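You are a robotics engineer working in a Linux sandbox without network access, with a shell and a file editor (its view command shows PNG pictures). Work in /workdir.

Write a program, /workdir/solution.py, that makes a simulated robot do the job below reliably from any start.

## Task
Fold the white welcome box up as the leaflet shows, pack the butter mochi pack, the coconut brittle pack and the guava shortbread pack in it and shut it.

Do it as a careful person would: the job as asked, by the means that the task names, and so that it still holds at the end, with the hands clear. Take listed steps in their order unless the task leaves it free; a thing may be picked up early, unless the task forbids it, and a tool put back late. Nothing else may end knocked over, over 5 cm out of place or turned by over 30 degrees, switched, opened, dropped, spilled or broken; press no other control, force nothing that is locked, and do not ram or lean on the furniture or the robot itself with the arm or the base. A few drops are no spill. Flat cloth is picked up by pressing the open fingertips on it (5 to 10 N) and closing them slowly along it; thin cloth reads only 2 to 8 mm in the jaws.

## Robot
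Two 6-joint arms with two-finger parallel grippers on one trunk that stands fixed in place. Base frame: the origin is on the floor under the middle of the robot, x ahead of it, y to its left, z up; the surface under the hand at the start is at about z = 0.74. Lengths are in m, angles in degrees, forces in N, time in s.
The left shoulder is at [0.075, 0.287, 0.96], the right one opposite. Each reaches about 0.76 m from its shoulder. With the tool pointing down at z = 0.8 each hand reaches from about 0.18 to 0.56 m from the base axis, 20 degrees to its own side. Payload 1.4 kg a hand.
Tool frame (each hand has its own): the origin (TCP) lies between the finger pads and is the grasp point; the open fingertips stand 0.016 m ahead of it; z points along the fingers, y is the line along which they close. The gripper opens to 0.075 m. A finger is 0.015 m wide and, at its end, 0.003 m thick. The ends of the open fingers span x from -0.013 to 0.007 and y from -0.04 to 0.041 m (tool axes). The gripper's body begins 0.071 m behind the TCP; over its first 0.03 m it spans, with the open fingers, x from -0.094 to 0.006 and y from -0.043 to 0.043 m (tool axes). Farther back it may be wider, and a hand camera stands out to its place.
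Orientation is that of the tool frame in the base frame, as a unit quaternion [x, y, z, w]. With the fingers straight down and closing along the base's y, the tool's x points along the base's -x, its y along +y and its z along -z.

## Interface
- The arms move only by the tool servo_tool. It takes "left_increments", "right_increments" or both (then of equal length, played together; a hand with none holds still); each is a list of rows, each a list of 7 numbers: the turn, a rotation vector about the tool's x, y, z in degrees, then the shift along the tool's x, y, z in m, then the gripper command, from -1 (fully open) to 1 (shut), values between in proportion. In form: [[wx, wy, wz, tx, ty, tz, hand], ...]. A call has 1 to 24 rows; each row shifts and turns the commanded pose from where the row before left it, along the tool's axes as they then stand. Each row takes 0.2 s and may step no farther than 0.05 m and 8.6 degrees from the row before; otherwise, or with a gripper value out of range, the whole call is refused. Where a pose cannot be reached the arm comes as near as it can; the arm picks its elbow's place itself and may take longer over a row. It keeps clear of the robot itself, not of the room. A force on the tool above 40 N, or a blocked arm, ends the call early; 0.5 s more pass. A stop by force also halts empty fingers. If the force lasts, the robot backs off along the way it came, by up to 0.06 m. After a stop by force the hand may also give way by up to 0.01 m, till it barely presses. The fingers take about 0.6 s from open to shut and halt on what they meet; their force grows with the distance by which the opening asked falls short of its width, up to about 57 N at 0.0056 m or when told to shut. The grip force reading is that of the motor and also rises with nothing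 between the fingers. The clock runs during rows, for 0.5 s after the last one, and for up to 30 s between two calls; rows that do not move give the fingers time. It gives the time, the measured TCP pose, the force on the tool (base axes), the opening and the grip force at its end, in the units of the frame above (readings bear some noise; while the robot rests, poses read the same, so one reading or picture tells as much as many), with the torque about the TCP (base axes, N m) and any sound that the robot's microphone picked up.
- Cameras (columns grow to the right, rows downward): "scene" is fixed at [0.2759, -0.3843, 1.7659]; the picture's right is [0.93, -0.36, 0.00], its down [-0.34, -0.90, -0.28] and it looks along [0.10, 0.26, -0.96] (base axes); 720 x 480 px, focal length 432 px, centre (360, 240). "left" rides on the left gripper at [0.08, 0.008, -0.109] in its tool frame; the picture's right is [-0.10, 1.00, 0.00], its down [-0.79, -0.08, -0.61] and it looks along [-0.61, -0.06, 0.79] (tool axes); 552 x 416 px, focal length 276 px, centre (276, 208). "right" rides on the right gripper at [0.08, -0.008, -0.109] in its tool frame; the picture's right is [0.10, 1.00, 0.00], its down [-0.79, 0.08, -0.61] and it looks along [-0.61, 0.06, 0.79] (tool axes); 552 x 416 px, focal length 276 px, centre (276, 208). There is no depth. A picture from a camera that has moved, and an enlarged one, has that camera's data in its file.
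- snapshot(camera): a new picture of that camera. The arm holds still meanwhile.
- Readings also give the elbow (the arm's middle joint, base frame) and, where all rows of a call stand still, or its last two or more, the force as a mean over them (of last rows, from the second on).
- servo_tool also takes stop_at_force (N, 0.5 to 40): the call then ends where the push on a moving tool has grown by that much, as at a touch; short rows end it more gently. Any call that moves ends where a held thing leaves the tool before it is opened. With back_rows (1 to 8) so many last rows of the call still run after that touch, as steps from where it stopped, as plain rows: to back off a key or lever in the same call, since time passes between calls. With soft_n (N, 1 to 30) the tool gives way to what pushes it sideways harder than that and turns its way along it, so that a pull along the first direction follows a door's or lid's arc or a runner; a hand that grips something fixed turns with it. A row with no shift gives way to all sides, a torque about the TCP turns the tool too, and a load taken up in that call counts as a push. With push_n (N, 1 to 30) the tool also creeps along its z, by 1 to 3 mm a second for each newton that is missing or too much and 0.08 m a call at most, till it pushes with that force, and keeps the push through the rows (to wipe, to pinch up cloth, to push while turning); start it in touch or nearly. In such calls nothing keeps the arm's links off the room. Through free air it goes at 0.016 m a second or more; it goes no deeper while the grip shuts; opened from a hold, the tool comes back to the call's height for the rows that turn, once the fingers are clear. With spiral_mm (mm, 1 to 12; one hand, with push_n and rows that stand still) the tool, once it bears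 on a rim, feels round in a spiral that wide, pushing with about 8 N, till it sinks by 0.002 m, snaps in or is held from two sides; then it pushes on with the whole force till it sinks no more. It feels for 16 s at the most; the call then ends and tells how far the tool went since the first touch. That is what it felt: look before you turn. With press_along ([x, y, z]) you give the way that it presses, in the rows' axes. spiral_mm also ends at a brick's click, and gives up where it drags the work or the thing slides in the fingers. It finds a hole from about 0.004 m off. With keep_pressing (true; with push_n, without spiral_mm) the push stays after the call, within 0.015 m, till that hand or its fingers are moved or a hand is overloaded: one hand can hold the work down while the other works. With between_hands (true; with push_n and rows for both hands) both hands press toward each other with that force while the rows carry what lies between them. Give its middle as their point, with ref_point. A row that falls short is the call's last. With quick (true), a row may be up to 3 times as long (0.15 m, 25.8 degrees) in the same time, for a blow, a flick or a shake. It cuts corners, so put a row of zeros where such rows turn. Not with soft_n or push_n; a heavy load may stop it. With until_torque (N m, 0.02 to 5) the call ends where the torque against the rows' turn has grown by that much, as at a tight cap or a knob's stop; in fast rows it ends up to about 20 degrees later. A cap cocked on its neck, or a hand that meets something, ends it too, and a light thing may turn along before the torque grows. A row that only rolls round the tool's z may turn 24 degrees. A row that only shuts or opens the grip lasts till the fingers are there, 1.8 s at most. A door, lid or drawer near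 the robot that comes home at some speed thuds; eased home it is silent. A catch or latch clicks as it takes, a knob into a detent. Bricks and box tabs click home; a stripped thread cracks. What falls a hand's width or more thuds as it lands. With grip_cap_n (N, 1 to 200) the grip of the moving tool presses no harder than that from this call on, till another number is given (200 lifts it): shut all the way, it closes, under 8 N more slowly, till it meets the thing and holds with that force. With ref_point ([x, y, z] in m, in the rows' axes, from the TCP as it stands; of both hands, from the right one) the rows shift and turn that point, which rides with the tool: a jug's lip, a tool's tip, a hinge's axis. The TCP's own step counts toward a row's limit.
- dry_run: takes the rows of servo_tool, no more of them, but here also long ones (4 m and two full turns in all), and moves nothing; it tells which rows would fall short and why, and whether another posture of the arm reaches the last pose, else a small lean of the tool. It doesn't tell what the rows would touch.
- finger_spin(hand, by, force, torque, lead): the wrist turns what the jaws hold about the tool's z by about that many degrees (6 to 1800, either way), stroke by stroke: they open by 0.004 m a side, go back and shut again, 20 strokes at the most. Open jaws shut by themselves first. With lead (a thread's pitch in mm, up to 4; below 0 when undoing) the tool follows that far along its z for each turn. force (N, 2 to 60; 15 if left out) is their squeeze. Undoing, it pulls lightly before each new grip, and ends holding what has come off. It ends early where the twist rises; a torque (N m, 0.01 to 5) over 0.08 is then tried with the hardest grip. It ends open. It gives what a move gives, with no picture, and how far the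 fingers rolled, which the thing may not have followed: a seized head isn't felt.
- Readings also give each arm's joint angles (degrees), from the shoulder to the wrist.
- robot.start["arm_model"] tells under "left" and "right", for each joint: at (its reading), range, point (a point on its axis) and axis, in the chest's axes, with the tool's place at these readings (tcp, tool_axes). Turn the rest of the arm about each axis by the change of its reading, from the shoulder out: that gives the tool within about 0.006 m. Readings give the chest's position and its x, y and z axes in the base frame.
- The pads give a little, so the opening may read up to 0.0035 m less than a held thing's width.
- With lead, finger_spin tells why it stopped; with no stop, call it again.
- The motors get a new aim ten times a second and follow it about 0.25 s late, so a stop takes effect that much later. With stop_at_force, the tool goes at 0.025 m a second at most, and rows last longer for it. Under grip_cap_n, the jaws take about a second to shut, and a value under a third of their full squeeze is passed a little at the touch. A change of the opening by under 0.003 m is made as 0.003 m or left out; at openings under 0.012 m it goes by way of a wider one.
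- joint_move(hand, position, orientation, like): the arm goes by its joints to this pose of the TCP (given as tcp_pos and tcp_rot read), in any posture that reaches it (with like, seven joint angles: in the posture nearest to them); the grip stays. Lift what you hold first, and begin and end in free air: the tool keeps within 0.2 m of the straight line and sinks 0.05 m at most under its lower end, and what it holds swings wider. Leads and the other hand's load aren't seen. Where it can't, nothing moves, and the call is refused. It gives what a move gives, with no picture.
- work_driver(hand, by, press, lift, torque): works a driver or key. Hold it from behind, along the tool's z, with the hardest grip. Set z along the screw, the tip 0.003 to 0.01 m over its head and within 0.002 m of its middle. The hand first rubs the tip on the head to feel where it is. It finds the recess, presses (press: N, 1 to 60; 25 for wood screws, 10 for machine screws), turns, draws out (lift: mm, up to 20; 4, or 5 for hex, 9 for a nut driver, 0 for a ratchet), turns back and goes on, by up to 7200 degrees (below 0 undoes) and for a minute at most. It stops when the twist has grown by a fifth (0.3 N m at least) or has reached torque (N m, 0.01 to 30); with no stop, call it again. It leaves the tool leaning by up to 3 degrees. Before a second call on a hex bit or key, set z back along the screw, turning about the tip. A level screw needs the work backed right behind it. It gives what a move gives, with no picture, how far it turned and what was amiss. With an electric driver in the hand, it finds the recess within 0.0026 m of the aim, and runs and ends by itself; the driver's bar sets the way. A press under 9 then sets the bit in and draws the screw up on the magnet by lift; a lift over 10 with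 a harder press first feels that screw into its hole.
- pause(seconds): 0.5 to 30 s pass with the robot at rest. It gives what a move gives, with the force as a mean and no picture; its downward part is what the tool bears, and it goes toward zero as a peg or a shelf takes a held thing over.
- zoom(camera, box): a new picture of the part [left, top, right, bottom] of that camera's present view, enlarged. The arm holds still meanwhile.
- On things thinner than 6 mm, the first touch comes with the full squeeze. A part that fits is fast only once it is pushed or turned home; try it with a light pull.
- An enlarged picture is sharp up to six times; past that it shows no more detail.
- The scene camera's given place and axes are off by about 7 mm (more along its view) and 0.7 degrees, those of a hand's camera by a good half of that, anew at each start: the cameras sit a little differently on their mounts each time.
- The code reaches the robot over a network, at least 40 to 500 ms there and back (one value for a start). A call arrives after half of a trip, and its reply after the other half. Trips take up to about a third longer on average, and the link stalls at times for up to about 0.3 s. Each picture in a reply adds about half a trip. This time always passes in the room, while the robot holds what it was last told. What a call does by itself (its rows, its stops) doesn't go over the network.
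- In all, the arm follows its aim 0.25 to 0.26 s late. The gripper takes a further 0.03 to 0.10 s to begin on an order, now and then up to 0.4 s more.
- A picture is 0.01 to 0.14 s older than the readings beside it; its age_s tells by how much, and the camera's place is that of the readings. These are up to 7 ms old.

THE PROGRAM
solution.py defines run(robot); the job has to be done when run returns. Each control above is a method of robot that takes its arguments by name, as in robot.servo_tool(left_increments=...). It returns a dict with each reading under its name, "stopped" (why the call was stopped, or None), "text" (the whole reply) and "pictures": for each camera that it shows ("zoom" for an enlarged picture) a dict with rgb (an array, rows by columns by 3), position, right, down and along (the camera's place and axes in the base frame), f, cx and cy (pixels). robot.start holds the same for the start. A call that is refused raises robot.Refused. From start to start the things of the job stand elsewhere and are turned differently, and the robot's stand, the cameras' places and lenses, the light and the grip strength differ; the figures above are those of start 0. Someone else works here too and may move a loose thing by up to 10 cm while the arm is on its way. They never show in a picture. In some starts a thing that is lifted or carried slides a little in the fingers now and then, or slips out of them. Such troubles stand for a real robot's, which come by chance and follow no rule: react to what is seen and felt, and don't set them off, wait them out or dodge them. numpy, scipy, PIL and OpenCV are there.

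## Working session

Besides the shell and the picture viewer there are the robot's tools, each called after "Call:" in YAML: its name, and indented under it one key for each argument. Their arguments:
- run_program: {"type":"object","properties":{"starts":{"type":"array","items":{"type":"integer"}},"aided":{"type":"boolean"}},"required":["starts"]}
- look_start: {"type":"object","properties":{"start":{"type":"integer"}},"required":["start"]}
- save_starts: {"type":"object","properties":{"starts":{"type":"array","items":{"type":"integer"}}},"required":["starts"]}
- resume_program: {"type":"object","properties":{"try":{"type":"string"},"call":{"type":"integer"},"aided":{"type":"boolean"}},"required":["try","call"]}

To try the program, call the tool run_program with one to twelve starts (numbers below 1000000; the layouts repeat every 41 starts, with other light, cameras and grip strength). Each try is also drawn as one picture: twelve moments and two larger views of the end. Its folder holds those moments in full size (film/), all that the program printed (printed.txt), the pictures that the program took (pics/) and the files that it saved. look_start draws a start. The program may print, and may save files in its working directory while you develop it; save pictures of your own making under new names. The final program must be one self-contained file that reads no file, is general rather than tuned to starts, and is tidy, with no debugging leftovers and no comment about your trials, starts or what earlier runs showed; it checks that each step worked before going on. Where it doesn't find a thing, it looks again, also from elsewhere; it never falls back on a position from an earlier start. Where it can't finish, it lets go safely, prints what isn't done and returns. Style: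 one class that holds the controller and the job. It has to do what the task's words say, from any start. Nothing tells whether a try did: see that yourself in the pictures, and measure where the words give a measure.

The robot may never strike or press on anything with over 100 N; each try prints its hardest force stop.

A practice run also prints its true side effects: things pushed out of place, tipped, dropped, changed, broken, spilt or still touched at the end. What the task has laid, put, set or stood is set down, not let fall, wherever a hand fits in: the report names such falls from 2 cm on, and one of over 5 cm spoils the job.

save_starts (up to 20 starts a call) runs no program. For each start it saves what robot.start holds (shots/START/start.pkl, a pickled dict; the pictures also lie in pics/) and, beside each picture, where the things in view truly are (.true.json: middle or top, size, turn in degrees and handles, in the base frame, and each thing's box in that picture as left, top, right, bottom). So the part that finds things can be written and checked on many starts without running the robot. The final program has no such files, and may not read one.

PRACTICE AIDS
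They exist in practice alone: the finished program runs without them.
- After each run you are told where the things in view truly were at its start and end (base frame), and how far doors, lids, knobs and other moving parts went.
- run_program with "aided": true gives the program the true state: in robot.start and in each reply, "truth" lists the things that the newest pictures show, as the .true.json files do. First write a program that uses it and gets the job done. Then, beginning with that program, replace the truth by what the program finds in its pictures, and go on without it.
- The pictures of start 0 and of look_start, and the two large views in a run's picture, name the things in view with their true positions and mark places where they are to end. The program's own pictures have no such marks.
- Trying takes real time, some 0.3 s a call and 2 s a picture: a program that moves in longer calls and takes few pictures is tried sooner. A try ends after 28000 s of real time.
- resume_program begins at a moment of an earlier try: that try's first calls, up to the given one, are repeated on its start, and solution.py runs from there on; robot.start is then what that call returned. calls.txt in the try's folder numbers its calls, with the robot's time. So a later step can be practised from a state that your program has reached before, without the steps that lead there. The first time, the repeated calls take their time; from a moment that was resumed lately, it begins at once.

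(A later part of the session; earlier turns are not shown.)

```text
truly, parts that move: white welcome box right side turns from 90 (shut) to 0 (open) degrees: 0 at the start, 0 to 160.2 on the way, 89.6 at the end; white welcome box right back ear turns from 90 (shut) to 0 (open) degrees: 0 at the start, -76.4 to 158.5 on the way, 89.4 at the end; white welcome box back wall turns from 90 (shut) to 0 (open) degrees: -0 at the start, -0.2 to 90.6 on the way, 87.5 at the end; white welcome box right front ear turns from 90 (shut) to 0 (open) degrees: -0 at the start, -76.5 to 154.3 on the way, 89.6 at the end; white welcome box front wall turns from 90 (shut) to 0 (open) degrees: -0 at the start, -0 to 90.9 on the way, 89.4 at the end; white welcome box wall top turns from 90 (shut) to 0 (open) degrees: -0 at the start, -0 to 98.1 on the way, 92.8 at the end; white welcome box right lid wing turns from 90 (shut) to 0 (open) degrees: 0 at the start, 0 to 168.3 on the way, 96.4 at the end; white welcome box left side turns from 90 (shut) to 0 (open) degrees: 0 at the start, 0 to 160.5 on the way, 90.8 at the end
The box is folded, packed and shut.

start 106: the program ran to its end; ended at 2521 s after 1317 calls; force stops 1, the hardest at 40 N; side effects: none; picture: runs/118_start106/film.png
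truly, at the start (base frame, m): white welcome box middle [0.502, -0.214, 0.741], turned 168.0 degrees; butter mochi pack middle [0.416, 0.062, 0.751], turned -46.0 degrees; white welcome box inside top [0.501, -0.216, 0.743], turned 168.0 degrees; coconut brittle pack middle [0.562, 0.12, 0.749], turned -114.0 degrees; guava shortbread pack middle [0.578, 0.028, 0.75], turned -96.0 degrees; white welcome box right side middle [0.393, -0.192, 0.741], turned to 0.0 degrees (shut 90.0, open 0.0); white welcome box right back ear middle [0.37, -0.305, 0.741], turned to 0.0 degrees (shut 90.0, open 0.0); white welcome box right front ear middle [0.417, -0.077, 0.741], turned to -0.0 degrees (shut 90.0, open 0.0); white welcome box back wall middle [0.478, -0.328, 0.741], turned to -0.0 degrees (shut 90.0, open 0.0); white welcome box front wall middle [0.525, -0.101, 0.741], turned to -0.0 degrees (shut 90.0, open 0.0); white welcome box right lid wing middle [0.357, -0.419, 0.741], turned to 0.0 degrees (shut 90.0, open 0.0); white welcome box wall top middle [0.53, -0.074, 0.741], turned to -0.0 degrees (shut 90.0, open 0.0); white welcome box inner wall middle [0.536, -0.048, 0.741], turned to 0.0 degrees (shut 90.0, open 0.0); white welcome box lid middle [0.456, -0.436, 0.741], turned to 0.0 degrees (shut 90.0, open 0.0); white welcome box left side middle [0.61, -0.237, 0.741], turned to 0.0 degrees (shut 90.0, open 0.0); white welcome box left back ear middle [0.587, -0.349, 0.741], turned to 0.0 degrees (shut 90.0, open 0.0)
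truly, at the end (base frame, m): white welcome box middle [0.44, -0.087, 0.741], turned 179.0 degrees; butter mochi pack middle [0.438, -0.044, 0.754], turned -92.0 degrees; white welcome box inside top [0.44, -0.089, 0.743], turned 179.0 degrees; coconut brittle pack middle [0.439, -0.089, 0.752], turned -90.0 degrees; guava shortbread pack middle [0.441, -0.139, 0.753], turned -91.0 degrees; white welcome box right back ear middle [0.379, -0.175, 0.766], turned to 89.4 degrees (shut 90.0, open 0.0); white welcome box back wall middle [0.438, -0.18, 0.766], turned to 87.4 degrees (shut 90.0, open 0.0); white welcome box left back ear middle [0.498, -0.177, 0.765], turned to 89.4 degrees (shut 90.0, open 0.0); white welcome box right lid wing middle [0.36, -0.09, 0.771], turned to 97.0 degrees (shut 90.0, open 0.0); white welcome box right side middle [0.353, -0.086, 0.766], turned to 89.5 degrees (shut 90.0, open 0.0); white welcome box lid middle [0.44, -0.094, 0.79], turned to 92.4 degrees (shut 90.0, open 0.0)
truly, parts that move: white welcome box right side turns from 90 (shut) to 0 (open) degrees: 0 at the start, 0 to 159.6 on the way, 89.5 at the end; white welcome box right back ear turns from 90 (shut) to 0 (open) degrees: 0 at the start, -74.5 to 159.2 on the way, 89.4 at the end; white welcome box right front ear turns from 90 (shut) to 0 (open) degrees: -0 at the start, -74.6 to 151 on the way, 89.6 at the end; white welcome box back wall turns from 90 (shut) to 0 (open) degrees: -0 at the start, -0.4 to 90.6 on the way, 87.4 at the end; white welcome box front wall turns from 90 (shut) to 0 (open) degrees: -0 at the start, -0 to 91.1 on the way, 89.4 at the end; white welcome box right lid wing turns from 90 (shut) to 0 (open) degrees: 0 at the start,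 0 to 169 on the way, 97 at the end; white welcome box wall top turns from 90 (shut) to 0 (open) degrees: -0 at the start, -0 to 98.2 on the way, 92.6 at the end; white welcome box inner wall turns from 90 (shut) to 0 (open) degrees: 0 at the start, 0 to 109 on the way, 86.5 at the end
The box is folded, packed and shut.

start 107: the program ran to its end; ended at 2263 s after 1325 calls; force stops 2, the hardest at 40 N; side effects: none; picture: runs/118_start107/film.png
truly, at the start (base frame, m): white welcome box middle [0.407, -0.159, 0.741], turned 168.0 degrees; butter mochi pack middle [0.466, 0.178, 0.751], turned 77.0 degrees; white welcome box inside top [0.407, -0.16, 0.743], turned 168.0 degrees; coconut brittle pack middle [0.356, 0.09, 0.749], turned -106.0 degrees; guava shortbread pack middle [0.542, 0.083, 0.75], turned -90.0 degrees; white welcome box right side middle [0.299, -0.136, 0.741], turned to 0.0 degrees (shut 90.0, open 0.0); white welcome box right front ear middle [0.323, -0.021, 0.741], turned to -0.0 degrees (shut 90.0, open 0.0); white welcome box right back ear middle [0.276, -0.249, 0.741], turned to 0.0 degrees (shut 90.0, open 0.0); white welcome box front wall middle [0.431, -0.045, 0.741], turned to -0.0 degrees (shut 90.0, open 0.0); white welcome box wall top middle [0.437, -0.019, 0.741], turned to -0.0 degrees (shut 90.0, open 0.0); white welcome box back wall middle [0.384, -0.272, 0.741], turned to -0.0 degrees (shut 90.0, open 0.0); white welcome box inner wall middle [0.442, 0.008, 0.741], turned to 0.0 degrees (shut 90.0, open 0.0); white welcome box left side middle [0.516, -0.181, 0.741], turned to 0.0 degrees (shut 90.0, open 0.0); white welcome box left front ear middle [0.54, -0.066, 0.741], turned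 to -0.0 degrees (shut 90.0, open 0.0); white welcome box right lid wing middle [0.262, -0.363, 0.741], turned to 0.0 degrees (shut 90.0, open 0.0); white welcome box left back ear middle [0.492, -0.294, 0.741], turned to 0.0 degrees (shut 90.0, open 0.0)
truly, at the end (base frame, m): white welcome box middle [0.453, -0.079, 0.741], turned 179.0 degrees; butter mochi pack middle [0.451, -0.033, 0.754], turned 89.0 degrees; white welcome box inside top [0.453, -0.081, 0.743], turned 179.0 degrees; coconut brittle pack middle [0.449, -0.076, 0.752], turned -90.0 degrees; guava shortbread pack middle [0.45, -0.128, 0.753], turned -90.0 degrees; white welcome box right back ear middle [0.392, -0.167, 0.765], turned to 89.4 degrees (shut 90.0, open 0.0); white welcome box back wall middle [0.451, -0.172, 0.766], turned to 87.5 degrees (shut 90.0, open 0.0); red syrup bottle middle [0.56, -0.615, 0.803], turned -94.0 degrees; white welcome box right lid wing middle [0.372, -0.082, 0.769], turned to 94.5 degrees (shut 90.0, open 0.0); white welcome box left back ear middle [0.511, -0.168, 0.765], turned to 89.5 degrees (shut 90.0, open 0.0); white welcome box right side middle [0.366, -0.078, 0.766], turned to 89.9 degrees (shut 90.0, open 0.0); white welcome box lid middle [0.452, -0.086, 0.788], turned to 93.6 degrees (shut 90.0, open 0.0); blue syrup bottle middle [0.56, -0.697, 0.803], turned -87.0 degrees
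truly, parts that move: white welcome box right side turns from 90 (shut) to 0 (open) degrees: 0 at the start, 0 to 160.6 on the way, 89.9 at the end; white welcome box right front ear turns from 90 (shut) to 0 (open) degrees: -0 at the start, -77.7 to 155.9 on the way, 89.6 at the end; white welcome box right back ear turns from 90 (shut) to 0 (open) degrees: 0 at the start, -77.7 to 156.8 on the way, 89.4 at the end; white welcome box front wall turns from 90 (shut) to 0 (open) degrees: -0 at the start, -0 to 90.8 on the way, 89.4 at the end; white welcome box wall top turns from 90 (shut) to 0 (open) degrees: -0 at the start, -0 to 97.7 on the way, 93.8 at the end; white welcome box back wall turns from 90 (shut) to 0 (open) degrees: -0 at the start, -2.5 to 90.6 on the way, 87.5 at the end; white welcome box inner wall turns from 90 (shut) to 0 (open) degrees: 0 at the start, 0 to 109.2 on the way, 85.4 at the end; white welcome box left side turns from 90 (shut) to 0 (open) degrees: 0 at the start, 0 to 160.7 on the way, 91 at the end
The box is folded, packed and shut.

start 108: the program ran to its end; ended at 2413 s after 1610 calls; force stops 2, the hardest at 40 N; side effects: none; picture: runs/118_start108/film.png
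truly, at the start (base frame, m): white welcome box middle [0.384, -0.206, 0.741], turned 177.0 degrees; butter mochi pack middle [0.341, 0.132, 0.751], turned -82.0 degrees; white welcome box inside top [0.384, -0.208, 0.743], turned 177.0 degrees; coconut brittle pack middle [0.498, 0.125, 0.749], turned 100.0 degrees; guava shortbread pack middle [0.467, 0.043, 0.75], turned -92.0 degrees; white welcome box right side middle [0.273, -0.199, 0.741], turned to 0.0 degrees (shut 90.0, open 0.0); white welcome box right front ear middle [0.28, -0.082, 0.741], turned to -0.0 degrees (shut 90.0, open 0.0); white welcome box front wall middle [0.39, -0.09, 0.741], turned to -0.0 degrees (shut 90.0, open 0.0); white welcome box right back ear middle [0.267, -0.315, 0.741], turned to 0.0 degrees (shut 90.0, open 0.0); white welcome box wall top middle [0.392, -0.063, 0.741], turned to -0.0 degrees (shut 90.0, open 0.0); white welcome box inner wall middle [0.394, -0.036, 0.741], turned to 0.0 degrees (shut 90.0, open 0.0); white welcome box back wall middle [0.377, -0.321, 0.741], turned to -0.0 degrees (shut 90.0, open 0.0); white welcome box left side middle [0.494, -0.212, 0.741], turned to 0.0 degrees (shut 90.0, open 0.0); white welcome box left front ear middle [0.501, -0.095, 0.741], turned to -0.0 degrees (shut 90.0, open 0.0); white welcome box left back ear middle [0.487, -0.327, 0.741], turned to 0.0 degrees (shut 90.0, open 0.0); white welcome box right lid wing middle [0.27, -0.429, 0.741], turned to 0.0 degrees (shut 90.0, open 0.0)
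truly, at the end (base frame, m): white welcome box middle [0.439, -0.087, 0.741], turned 178.0 degrees; butter mochi pack middle [0.439, -0.042, 0.754], turned -92.0 degrees; white welcome box inside top [0.439, -0.089, 0.743], turned 178.0 degrees; coconut brittle pack middle [0.436, -0.087, 0.752], turned 88.0 degrees; guava shortbread pack middle [0.435, -0.136, 0.753], turned -91.0 degrees; white welcome box right back ear middle [0.377, -0.174, 0.765], turned to 89.4 degrees (shut 90.0, open 0.0); white welcome box back wall middle [0.436, -0.18, 0.766], turned to 87.4 degrees (shut 90.0, open 0.0); red syrup bottle middle [0.51, -0.665, 0.803], turned -94.0 degrees; white welcome box right lid wing middle [0.358, -0.089, 0.769], turned to 95.3 degrees (shut 90.0, open 0.0); white welcome box left back ear middle [0.495, -0.177, 0.765], turned to 89.4 degrees (shut 90.0, open 0.0); white welcome box right side middle [0.352, -0.084, 0.766], turned to 90.1 degrees (shut 90.0, open 0.0); white welcome box lid middle [0.439, -0.094, 0.788], turned to 93.5 degrees (shut 90.0, open 0.0)
truly, parts that move: white welcome box right side turns from 90 (shut) to 0 (open) degrees: 0 at the start, 0 to 160.7 on the way, 90.1 at the end; white welcome box right front ear turns from 90 (shut) to 0 (open) degrees: -0 at the start, -78 to 154.2 on the way, 89.6 at the end; white welcome box front wall turns from 90 (shut) to 0 (open) degrees: -0 at the start, -0 to 90.8 on the way, 89.4 at the end; white welcome box right back ear turns from 90 (shut) to 0 (open) degrees: 0 at the start, -77.9 to 159 on the way, 89.4 at the end; white welcome box wall top turns from 90 (shut) to 0 (open) degrees: -0 at the start, -0.1 to 98.3 on the way, 92.4 at the end; white welcome box inner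 wall turns from 90 (shut) to 0 (open) degrees: 0 at the start, 0 to 110.2 on the way, 86.8 at the end; white welcome box back wall turns from 90 (shut) to 0 (open) degrees: -0 at the start, -0.3 to 90.5 on the way, 87.4 at the end; white welcome box left side turns from 90 (shut) to 0 (open) degrees: 0 at the start, 0 to 161.1 on the way, 90.5 at the end
The box is folded, packed and shut.

start 109: the program ran to its end; ended at 2497 s after 1502 calls; force stops 2, the hardest at 40 N; side effects: none; picture: runs/118_start109/film.png
truly, at the start (base frame, m): white welcome box middle [0.449, -0.288, 0.741], turned 152.0 degrees; butter mochi pack middle [0.354, 0.005, 0.751], turned 140.0 degrees; white welcome box inside top [0.449, -0.29, 0.743], turned 152.0 degrees; coconut brittle pack middle [0.578, 0.085, 0.749], turned -103.0 degrees; guava shortbread pack middle [0.529, 0.008, 0.75], turned -89.0 degrees; white welcome box right side middle [0.351, -0.237, 0.741], turned to 0.0 degrees (shut 90.0, open 0.0); white welcome box right back ear middle [0.298, -0.34, 0.741], turned to 0.0 degrees (shut 90.0, open 0.0); white welcome box back wall middle [0.396, -0.391, 0.741], turned to -0.0 degrees (shut 90.0, open 0.0); white welcome box right front ear middle [0.406, -0.133, 0.741], turned to -0.0 degrees (shut 90.0, open 0.0); white welcome box right lid wing middle [0.254, -0.445, 0.741], turned to 0.0 degrees (shut 90.0, open 0.0); white welcome box lid middle [0.345, -0.489, 0.741], turned to 0.0 degrees (shut 90.0, open 0.0); white welcome box front wall middle [0.503, -0.186, 0.741], turned to -0.0 degrees (shut 90.0, open 0.0); white welcome box wall top middle [0.516, -0.161, 0.741], turned to -0.0 degrees (shut 90.0, open 0.0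); white welcome box left side middle [0.548, -0.339, 0.741], turned to 0.0 degrees (shut 90.0, open 0.0); white welcome box left back ear middle [0.494, -0.442, 0.741], turned to 0.0 degrees (shut 90.0, open 0.0); white welcome box inner wall middle [0.528, -0.137, 0.741], turned to 0.0 degrees (shut 90.0, open 0.0)
truly, at the end (base frame, m): white welcome box middle [0.449, -0.216, 0.741], turned -178.0 degrees; butter mochi pack middle [0.444, -0.166, 0.754], turned 92.0 degrees; white welcome box inside top [0.449, -0.218, 0.743], turned -178.0 degrees; coconut brittle pack middle [0.443, -0.211, 0.752], turned -88.0 degrees; guava shortbread pack middle [0.445, -0.263, 0.753], turned -87.0 degrees; white welcome box right back ear middle [0.393, -0.307, 0.766], turned to 89.4 degrees (shut 90.0, open 0.0); white welcome box back wall middle [0.452, -0.309, 0.766], turned to 87.5 degrees (shut 90.0, open 0.0); white welcome box right lid wing middle [0.368, -0.224, 0.767], turned to 95.2 degrees (shut 90.0, open 0.0); white welcome box right side middle [0.362, -0.22, 0.766], turned to 89.6 degrees (shut 90.0, open 0.0); white welcome box lid middle [0.449, -0.223, 0.786], turned to 94.6 degrees (shut 90.0, open 0.0); white welcome box left back ear middle [0.511, -0.302, 0.765], turned to 89.5 degrees (shut 90.0, open 0.0); white welcome box right front ear middle [0.387, -0.13, 0.766], turned to 89.6 degrees (shut 90.0, open 0.0); white welcome box wall top middle [0.445, -0.128, 0.789], turned to 93.4 degrees (shut 90.0, open 0.0); white welcome box left lid wing middle [0.53, -0.217, 0.767], turned to 92.0 degrees (shut 90.0, open 0.0); white welcome box left side middle [0.535, -0.213, 0.766], turned to 90.6 degrees (shut 90.0, open 0.0); white welcome box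 lid flap middle [0.445, -0.136, 0.763], turned to 85.1 degrees (shut 90.0, open 0.0)
truly, parts that move: white welcome box right side turns from 90 (shut) to 0 (open) degrees: 0 at the start, 0 to 159.4 on the way, 89.6 at the end; white welcome box right back ear turns from 90 (shut) to 0 (open) degrees: 0 at the start, -73.9 to 157.4 on the way, 89.4 at the end; white welcome box back wall turns from 90 (shut) to 0 (open) degrees: -0 at the start, -0.5 to 90.6 on the way, 87.5 at the end; white welcome box right front ear turns from 90 (shut) to 0 (open) degrees: -0 at the start, -74 to 154 on the way, 89.6 at the end; white welcome box right lid wing turns from 90 (shut) to 0 (open) degrees: 0 at the start, 0 to 166.1 on the way, 95.2 at the end; white welcome box lid turns from 90 (shut) to 0 (open) degrees: 0 at the start, -0.8 to 94.6 on the way, 94.6 at the end; white welcome box front wall turns from 90 (shut) to 0 (open) degrees: -0 at the start, -0 to 90.6 on the way, 89.4 at the end; white welcome box wall top turns from 90 (shut) to 0 (open) degrees: -0 at the start, -0.1 to 98.3 on the way, 93.4 at the end
The box is folded, packed and shut.

start 110: the program ran to its end; ended at 2034 s after 1329 calls; force stops 0; side effects: none; picture: runs/118_start110/film.png
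truly, at the start (base frame, m): white welcome box middle [0.386, -0.235, 0.741], turned 177.0 degrees; butter mochi pack middle [0.307, 0.04, 0.751], turned 169.0 degrees; white welcome box inside top [0.386, -0.237, 0.743], turned 177.0 degrees; coconut brittle pack middle [0.519, 0.142, 0.749], turned -83.0 degrees; guava shortbread pack middle [0.451, 0.037, 0.75], turned -103.0 degrees; white welcome box right side middle [0.275, -0.23, 0.741], turned to 0.0 degrees (shut 90.0, open 0.0); white welcome box front wall middle [0.391, -0.119, 0.741], turned to -0.0 degrees (shut 90.0, open 0.0); white welcome box right front ear middle [0.281, -0.113, 0.741], turned to -0.0 degrees (shut 90.0, open 0.0); white welcome box wall top middle [0.392, -0.092, 0.741], turned to -0.0 degrees (shut 90.0, open 0.0); white welcome box inner wall middle [0.394, -0.065, 0.741], turned to 0.0 degrees (shut 90.0, open 0.0); white welcome box back wall middle [0.38, -0.351, 0.741], turned to -0.0 degrees (shut 90.0, open 0.0); white welcome box left side middle [0.496, -0.24, 0.741], turned to 0.0 degrees (shut 90.0, open 0.0); white welcome box right back ear middle [0.27, -0.345, 0.741], turned to 0.0 degrees (shut 90.0, open 0.0); white welcome box left front ear middle [0.502, -0.123, 0.741], turned to -0.0 degrees (shut 90.0, open 0.0); white welcome box left back ear middle [0.491, -0.355, 0.741], turned to 0.0 degrees (shut 90.0, open 0.0); white welcome box lid middle [0.375, -0.461, 0.741], turned to 0.0 degrees (shut 90.0, open 0.0)
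truly, at the end (base frame, m): white welcome box middle [0.457, -0.113, 0.741], turned -179.0 degrees; butter mochi pack middle [0.454, -0.069, 0.754], turned 91.0 degrees; white welcome box inside top [0.458, -0.115, 0.743], turned -179.0 degrees; coconut brittle pack middle [0.453, -0.115, 0.752], turned -90.0 degrees; guava shortbread pack middle [0.454, -0.164, 0.753], turned -89.0 degrees; white welcome box right back ear middle [0.399, -0.202, 0.765], turned to 89.4 degrees (shut 90.0, open 0.0); white welcome box back wall middle [0.459, -0.206, 0.766], turned to 87.4 degrees (shut 90.0, open 0.0); white welcome box right lid wing middle [0.378, -0.118, 0.77], turned to 96.5 degrees (shut 90.0, open 0.0); white welcome box right side middle [0.371, -0.114, 0.766], turned to 90.3 degrees (shut 90.0, open 0.0); red syrup bottle middle [0.51, -0.665, 0.803], turned -94.0 degrees; white welcome box left back ear middle [0.518, -0.201, 0.765], turned to 89.5 degrees (shut 90.0, open 0.0); white welcome box lid middle [0.458, -0.12, 0.789], turned to 93.1 degrees (shut 90.0, open 0.0); blue syrup bottle middle [0.51, -0.747, 0.803], turned -87.0 degrees
truly, parts that move: white welcome box right side turns from 90 (shut) to 0 (open) degrees: 0 at the start, 0 to 159.5 on the way, 90.3 at the end; white welcome box front wall turns from 90 (shut) to 0 (open) degrees: -0 at the start, -0.3 to 91.1 on the way, 89.4 at the end; white welcome box right front ear turns from 90 (shut) to 0 (open) degrees: -0 at the start, -74.3 to 157.5 on the way, 89.6 at the end; white welcome box wall top turns from 90 (shut) to 0 (open) degrees: -0 at the start, -0.1 to 97.7 on the way, 93 at the end; white welcome box inner wall turns from 90 (shut) to 0 (open) degrees: 0 at the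 start, -0.1 to 109.4 on the way, 86.1 at the end; white welcome box back wall turns from 90 (shut) to 0 (open) degrees: -0 at the start, -0.4 to 90.6 on the way, 87.4 at the end; white welcome box left side turns from 90 (shut) to 0 (open) degrees: 0 at the start, 0 to 161.2 on the way, 90.2 at the end; white welcome box right back ear turns from 90 (shut) to 0 (open) degrees: 0 at the start, -74.3 to 157 on the way, 89.4 at the end
The box is folded, packed and shut.

start 111: the program ran to its end; ended at 1960 s after 1283 calls; force stops 0; side effects: none; picture: runs/118_start111/film.png
truly, at the start (base frame, m): white welcome box middle [0.513, -0.14, 0.741], turned 171.0 degrees; butter mochi pack middle [0.45, 0.211, 0.751], turned 85.0 degrees; white welcome box inside top [0.513, -0.142, 0.743], turned 171.0 degrees; coconut brittle pack middle [0.642, 0.139, 0.749], turned 159.0 degrees; guava shortbread pack middle [0.456, 0.131, 0.75], turned -97.0 degrees; white welcome box right side middle [0.404, -0.123, 0.741], turned to 0.0 degrees (shut 90.0, open 0.0); white welcome box right front ear middle [0.422, -0.007, 0.741], turned to -0.0 degrees (shut 90.0, open 0.0); white welcome box right back ear middle [0.386, -0.237, 0.741], turned to 0.0 degrees (shut 90.0, open 0.0); white welcome box front wall middle [0.531, -0.026, 0.741], turned to -0.0 degrees (shut 90.0, open 0.0); white welcome box wall top middle [0.535, 0.002, 0.741], turned to -0.0 degrees (shut 90.0, open 0.0); white welcome box inner wall middle [0.54, 0.028, 0.741], turned to 0.0 degrees (shut 90.0, open 0.0); white welcome box back wall middle [0.495, -0.254, 0.741], turned to -0.0 degrees (shut 90.0, open 0.0); white welcome box right lid wing middle [0.378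, -0.351, 0.741], turned to 0.0 degrees (shut 90.0, open 0.0); white welcome box left side middle [0.623, -0.157, 0.741], turned to 0.0 degrees (shut 90.0, open 0.0); white welcome box left front ear middle [0.641, -0.041, 0.741], turned to -0.0 degrees (shut 90.0, open 0.0); white welcome box lid middle [0.478, -0.363, 0.741], turned to 0.0 degrees (shut 90.0, open 0.0)
truly, at the end (base frame, m): white welcome box middle [0.429, -0.089, 0.741], turned 179.0 degrees; butter mochi pack middle [0.431, -0.043, 0.754], turned 87.0 degrees; white welcome box inside top [0.429, -0.09, 0.743], turned 179.0 degrees; coconut brittle pack middle [0.427, -0.087, 0.752], turned 88.0 degrees; guava shortbread pack middle [0.428, -0.139, 0.753], turned -91.0 degrees; white welcome box right back ear middle [0.368, -0.176, 0.766], turned to 89.5 degrees (shut 90.0, open 0.0); white welcome box back wall middle [0.428, -0.181, 0.766], turned to 88.6 degrees (shut 90.0, open 0.0); white welcome box left back ear middle [0.487, -0.178, 0.765], turned to 89.5 degrees (shut 90.0, open 0.0); white welcome box right lid wing middle [0.349, -0.09, 0.77], turned to 95.4 degrees (shut 90.0, open 0.0); white welcome box right side middle [0.342, -0.087, 0.766], turned to 89.2 degrees (shut 90.0, open 0.0); white welcome box lid middle [0.429, -0.095, 0.789], turned to 91.7 degrees (shut 90.0, open 0.0); red syrup bottle middle [0.61, -0.565, 0.803], turned -94.0 degrees
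truly, parts that move: white welcome box right side turns from 90 (shut) to 0 (open) degrees: 0 at the start, 0 to 160.2 on the way, 89.2 at the end; white welcome box right front ear turns from 90 (shut) to 0 (open) degrees: -0 at the start, -76.4 to 155.8 on the way, 89.6 at the end; white welcome box right back ear turns from 90 (shut) to 0 (open) degrees: 0 at the start, -76.3 to 157.8 on the way, 89.5 at the end; white welcome box front wall turns from 90 (shut) to 0 (open) degrees: -0 at the start, -0 to 90.7 on the way, 89.4 at the end; white welcome box wall top turns from 90 (shut) to 0 (open) degrees: -0 at the start, -0 to 98.4 on the way, 89.8 at the end; white welcome box inner wall turns from 90 (shut) to 0 (open) degrees: 0 at the start, 0 to 108.9 on the way, 89.4 at the end; white welcome box back wall turns from 90 (shut) to 0 (open) degrees: -0 at the start, -0.1 to 90.5 on the way, 88.6 at the end; white welcome box right lid wing turns from 90 (shut) to 0 (open) degrees: 0 at the start, 0 to 167.7 on the way, 95.4 at the end
The box is folded, packed and shut.
```

```bash
cd /workdir; ls runs/118_start101 runs/118_start101/film; cat runs/118_start104/printed.txt; grep -n -i "force\|stop" runs/118_start104/calls.txt | head -20; head -5 runs/118_start104/calls.txt
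```

```text
runs/118_start101:
calls.txt
film
film.png
pics
printed.txt
solution.py

runs/118_start101/film:
00_0s.png
01_60s.png
02_172s.png
03_265s.png
04_420s.png
05_794s.png
06_979s.png
07_1343s.png
08_1652s.png
09_2032s.png
10_2788s.png
11_2937s.png
The box is folded, packed and shut.
1 4.2 s servo_tool
2 8.3 s servo_tool
3 8.5 s zoom
4 16.1 s servo_tool
5 16.3 s snapshot
```

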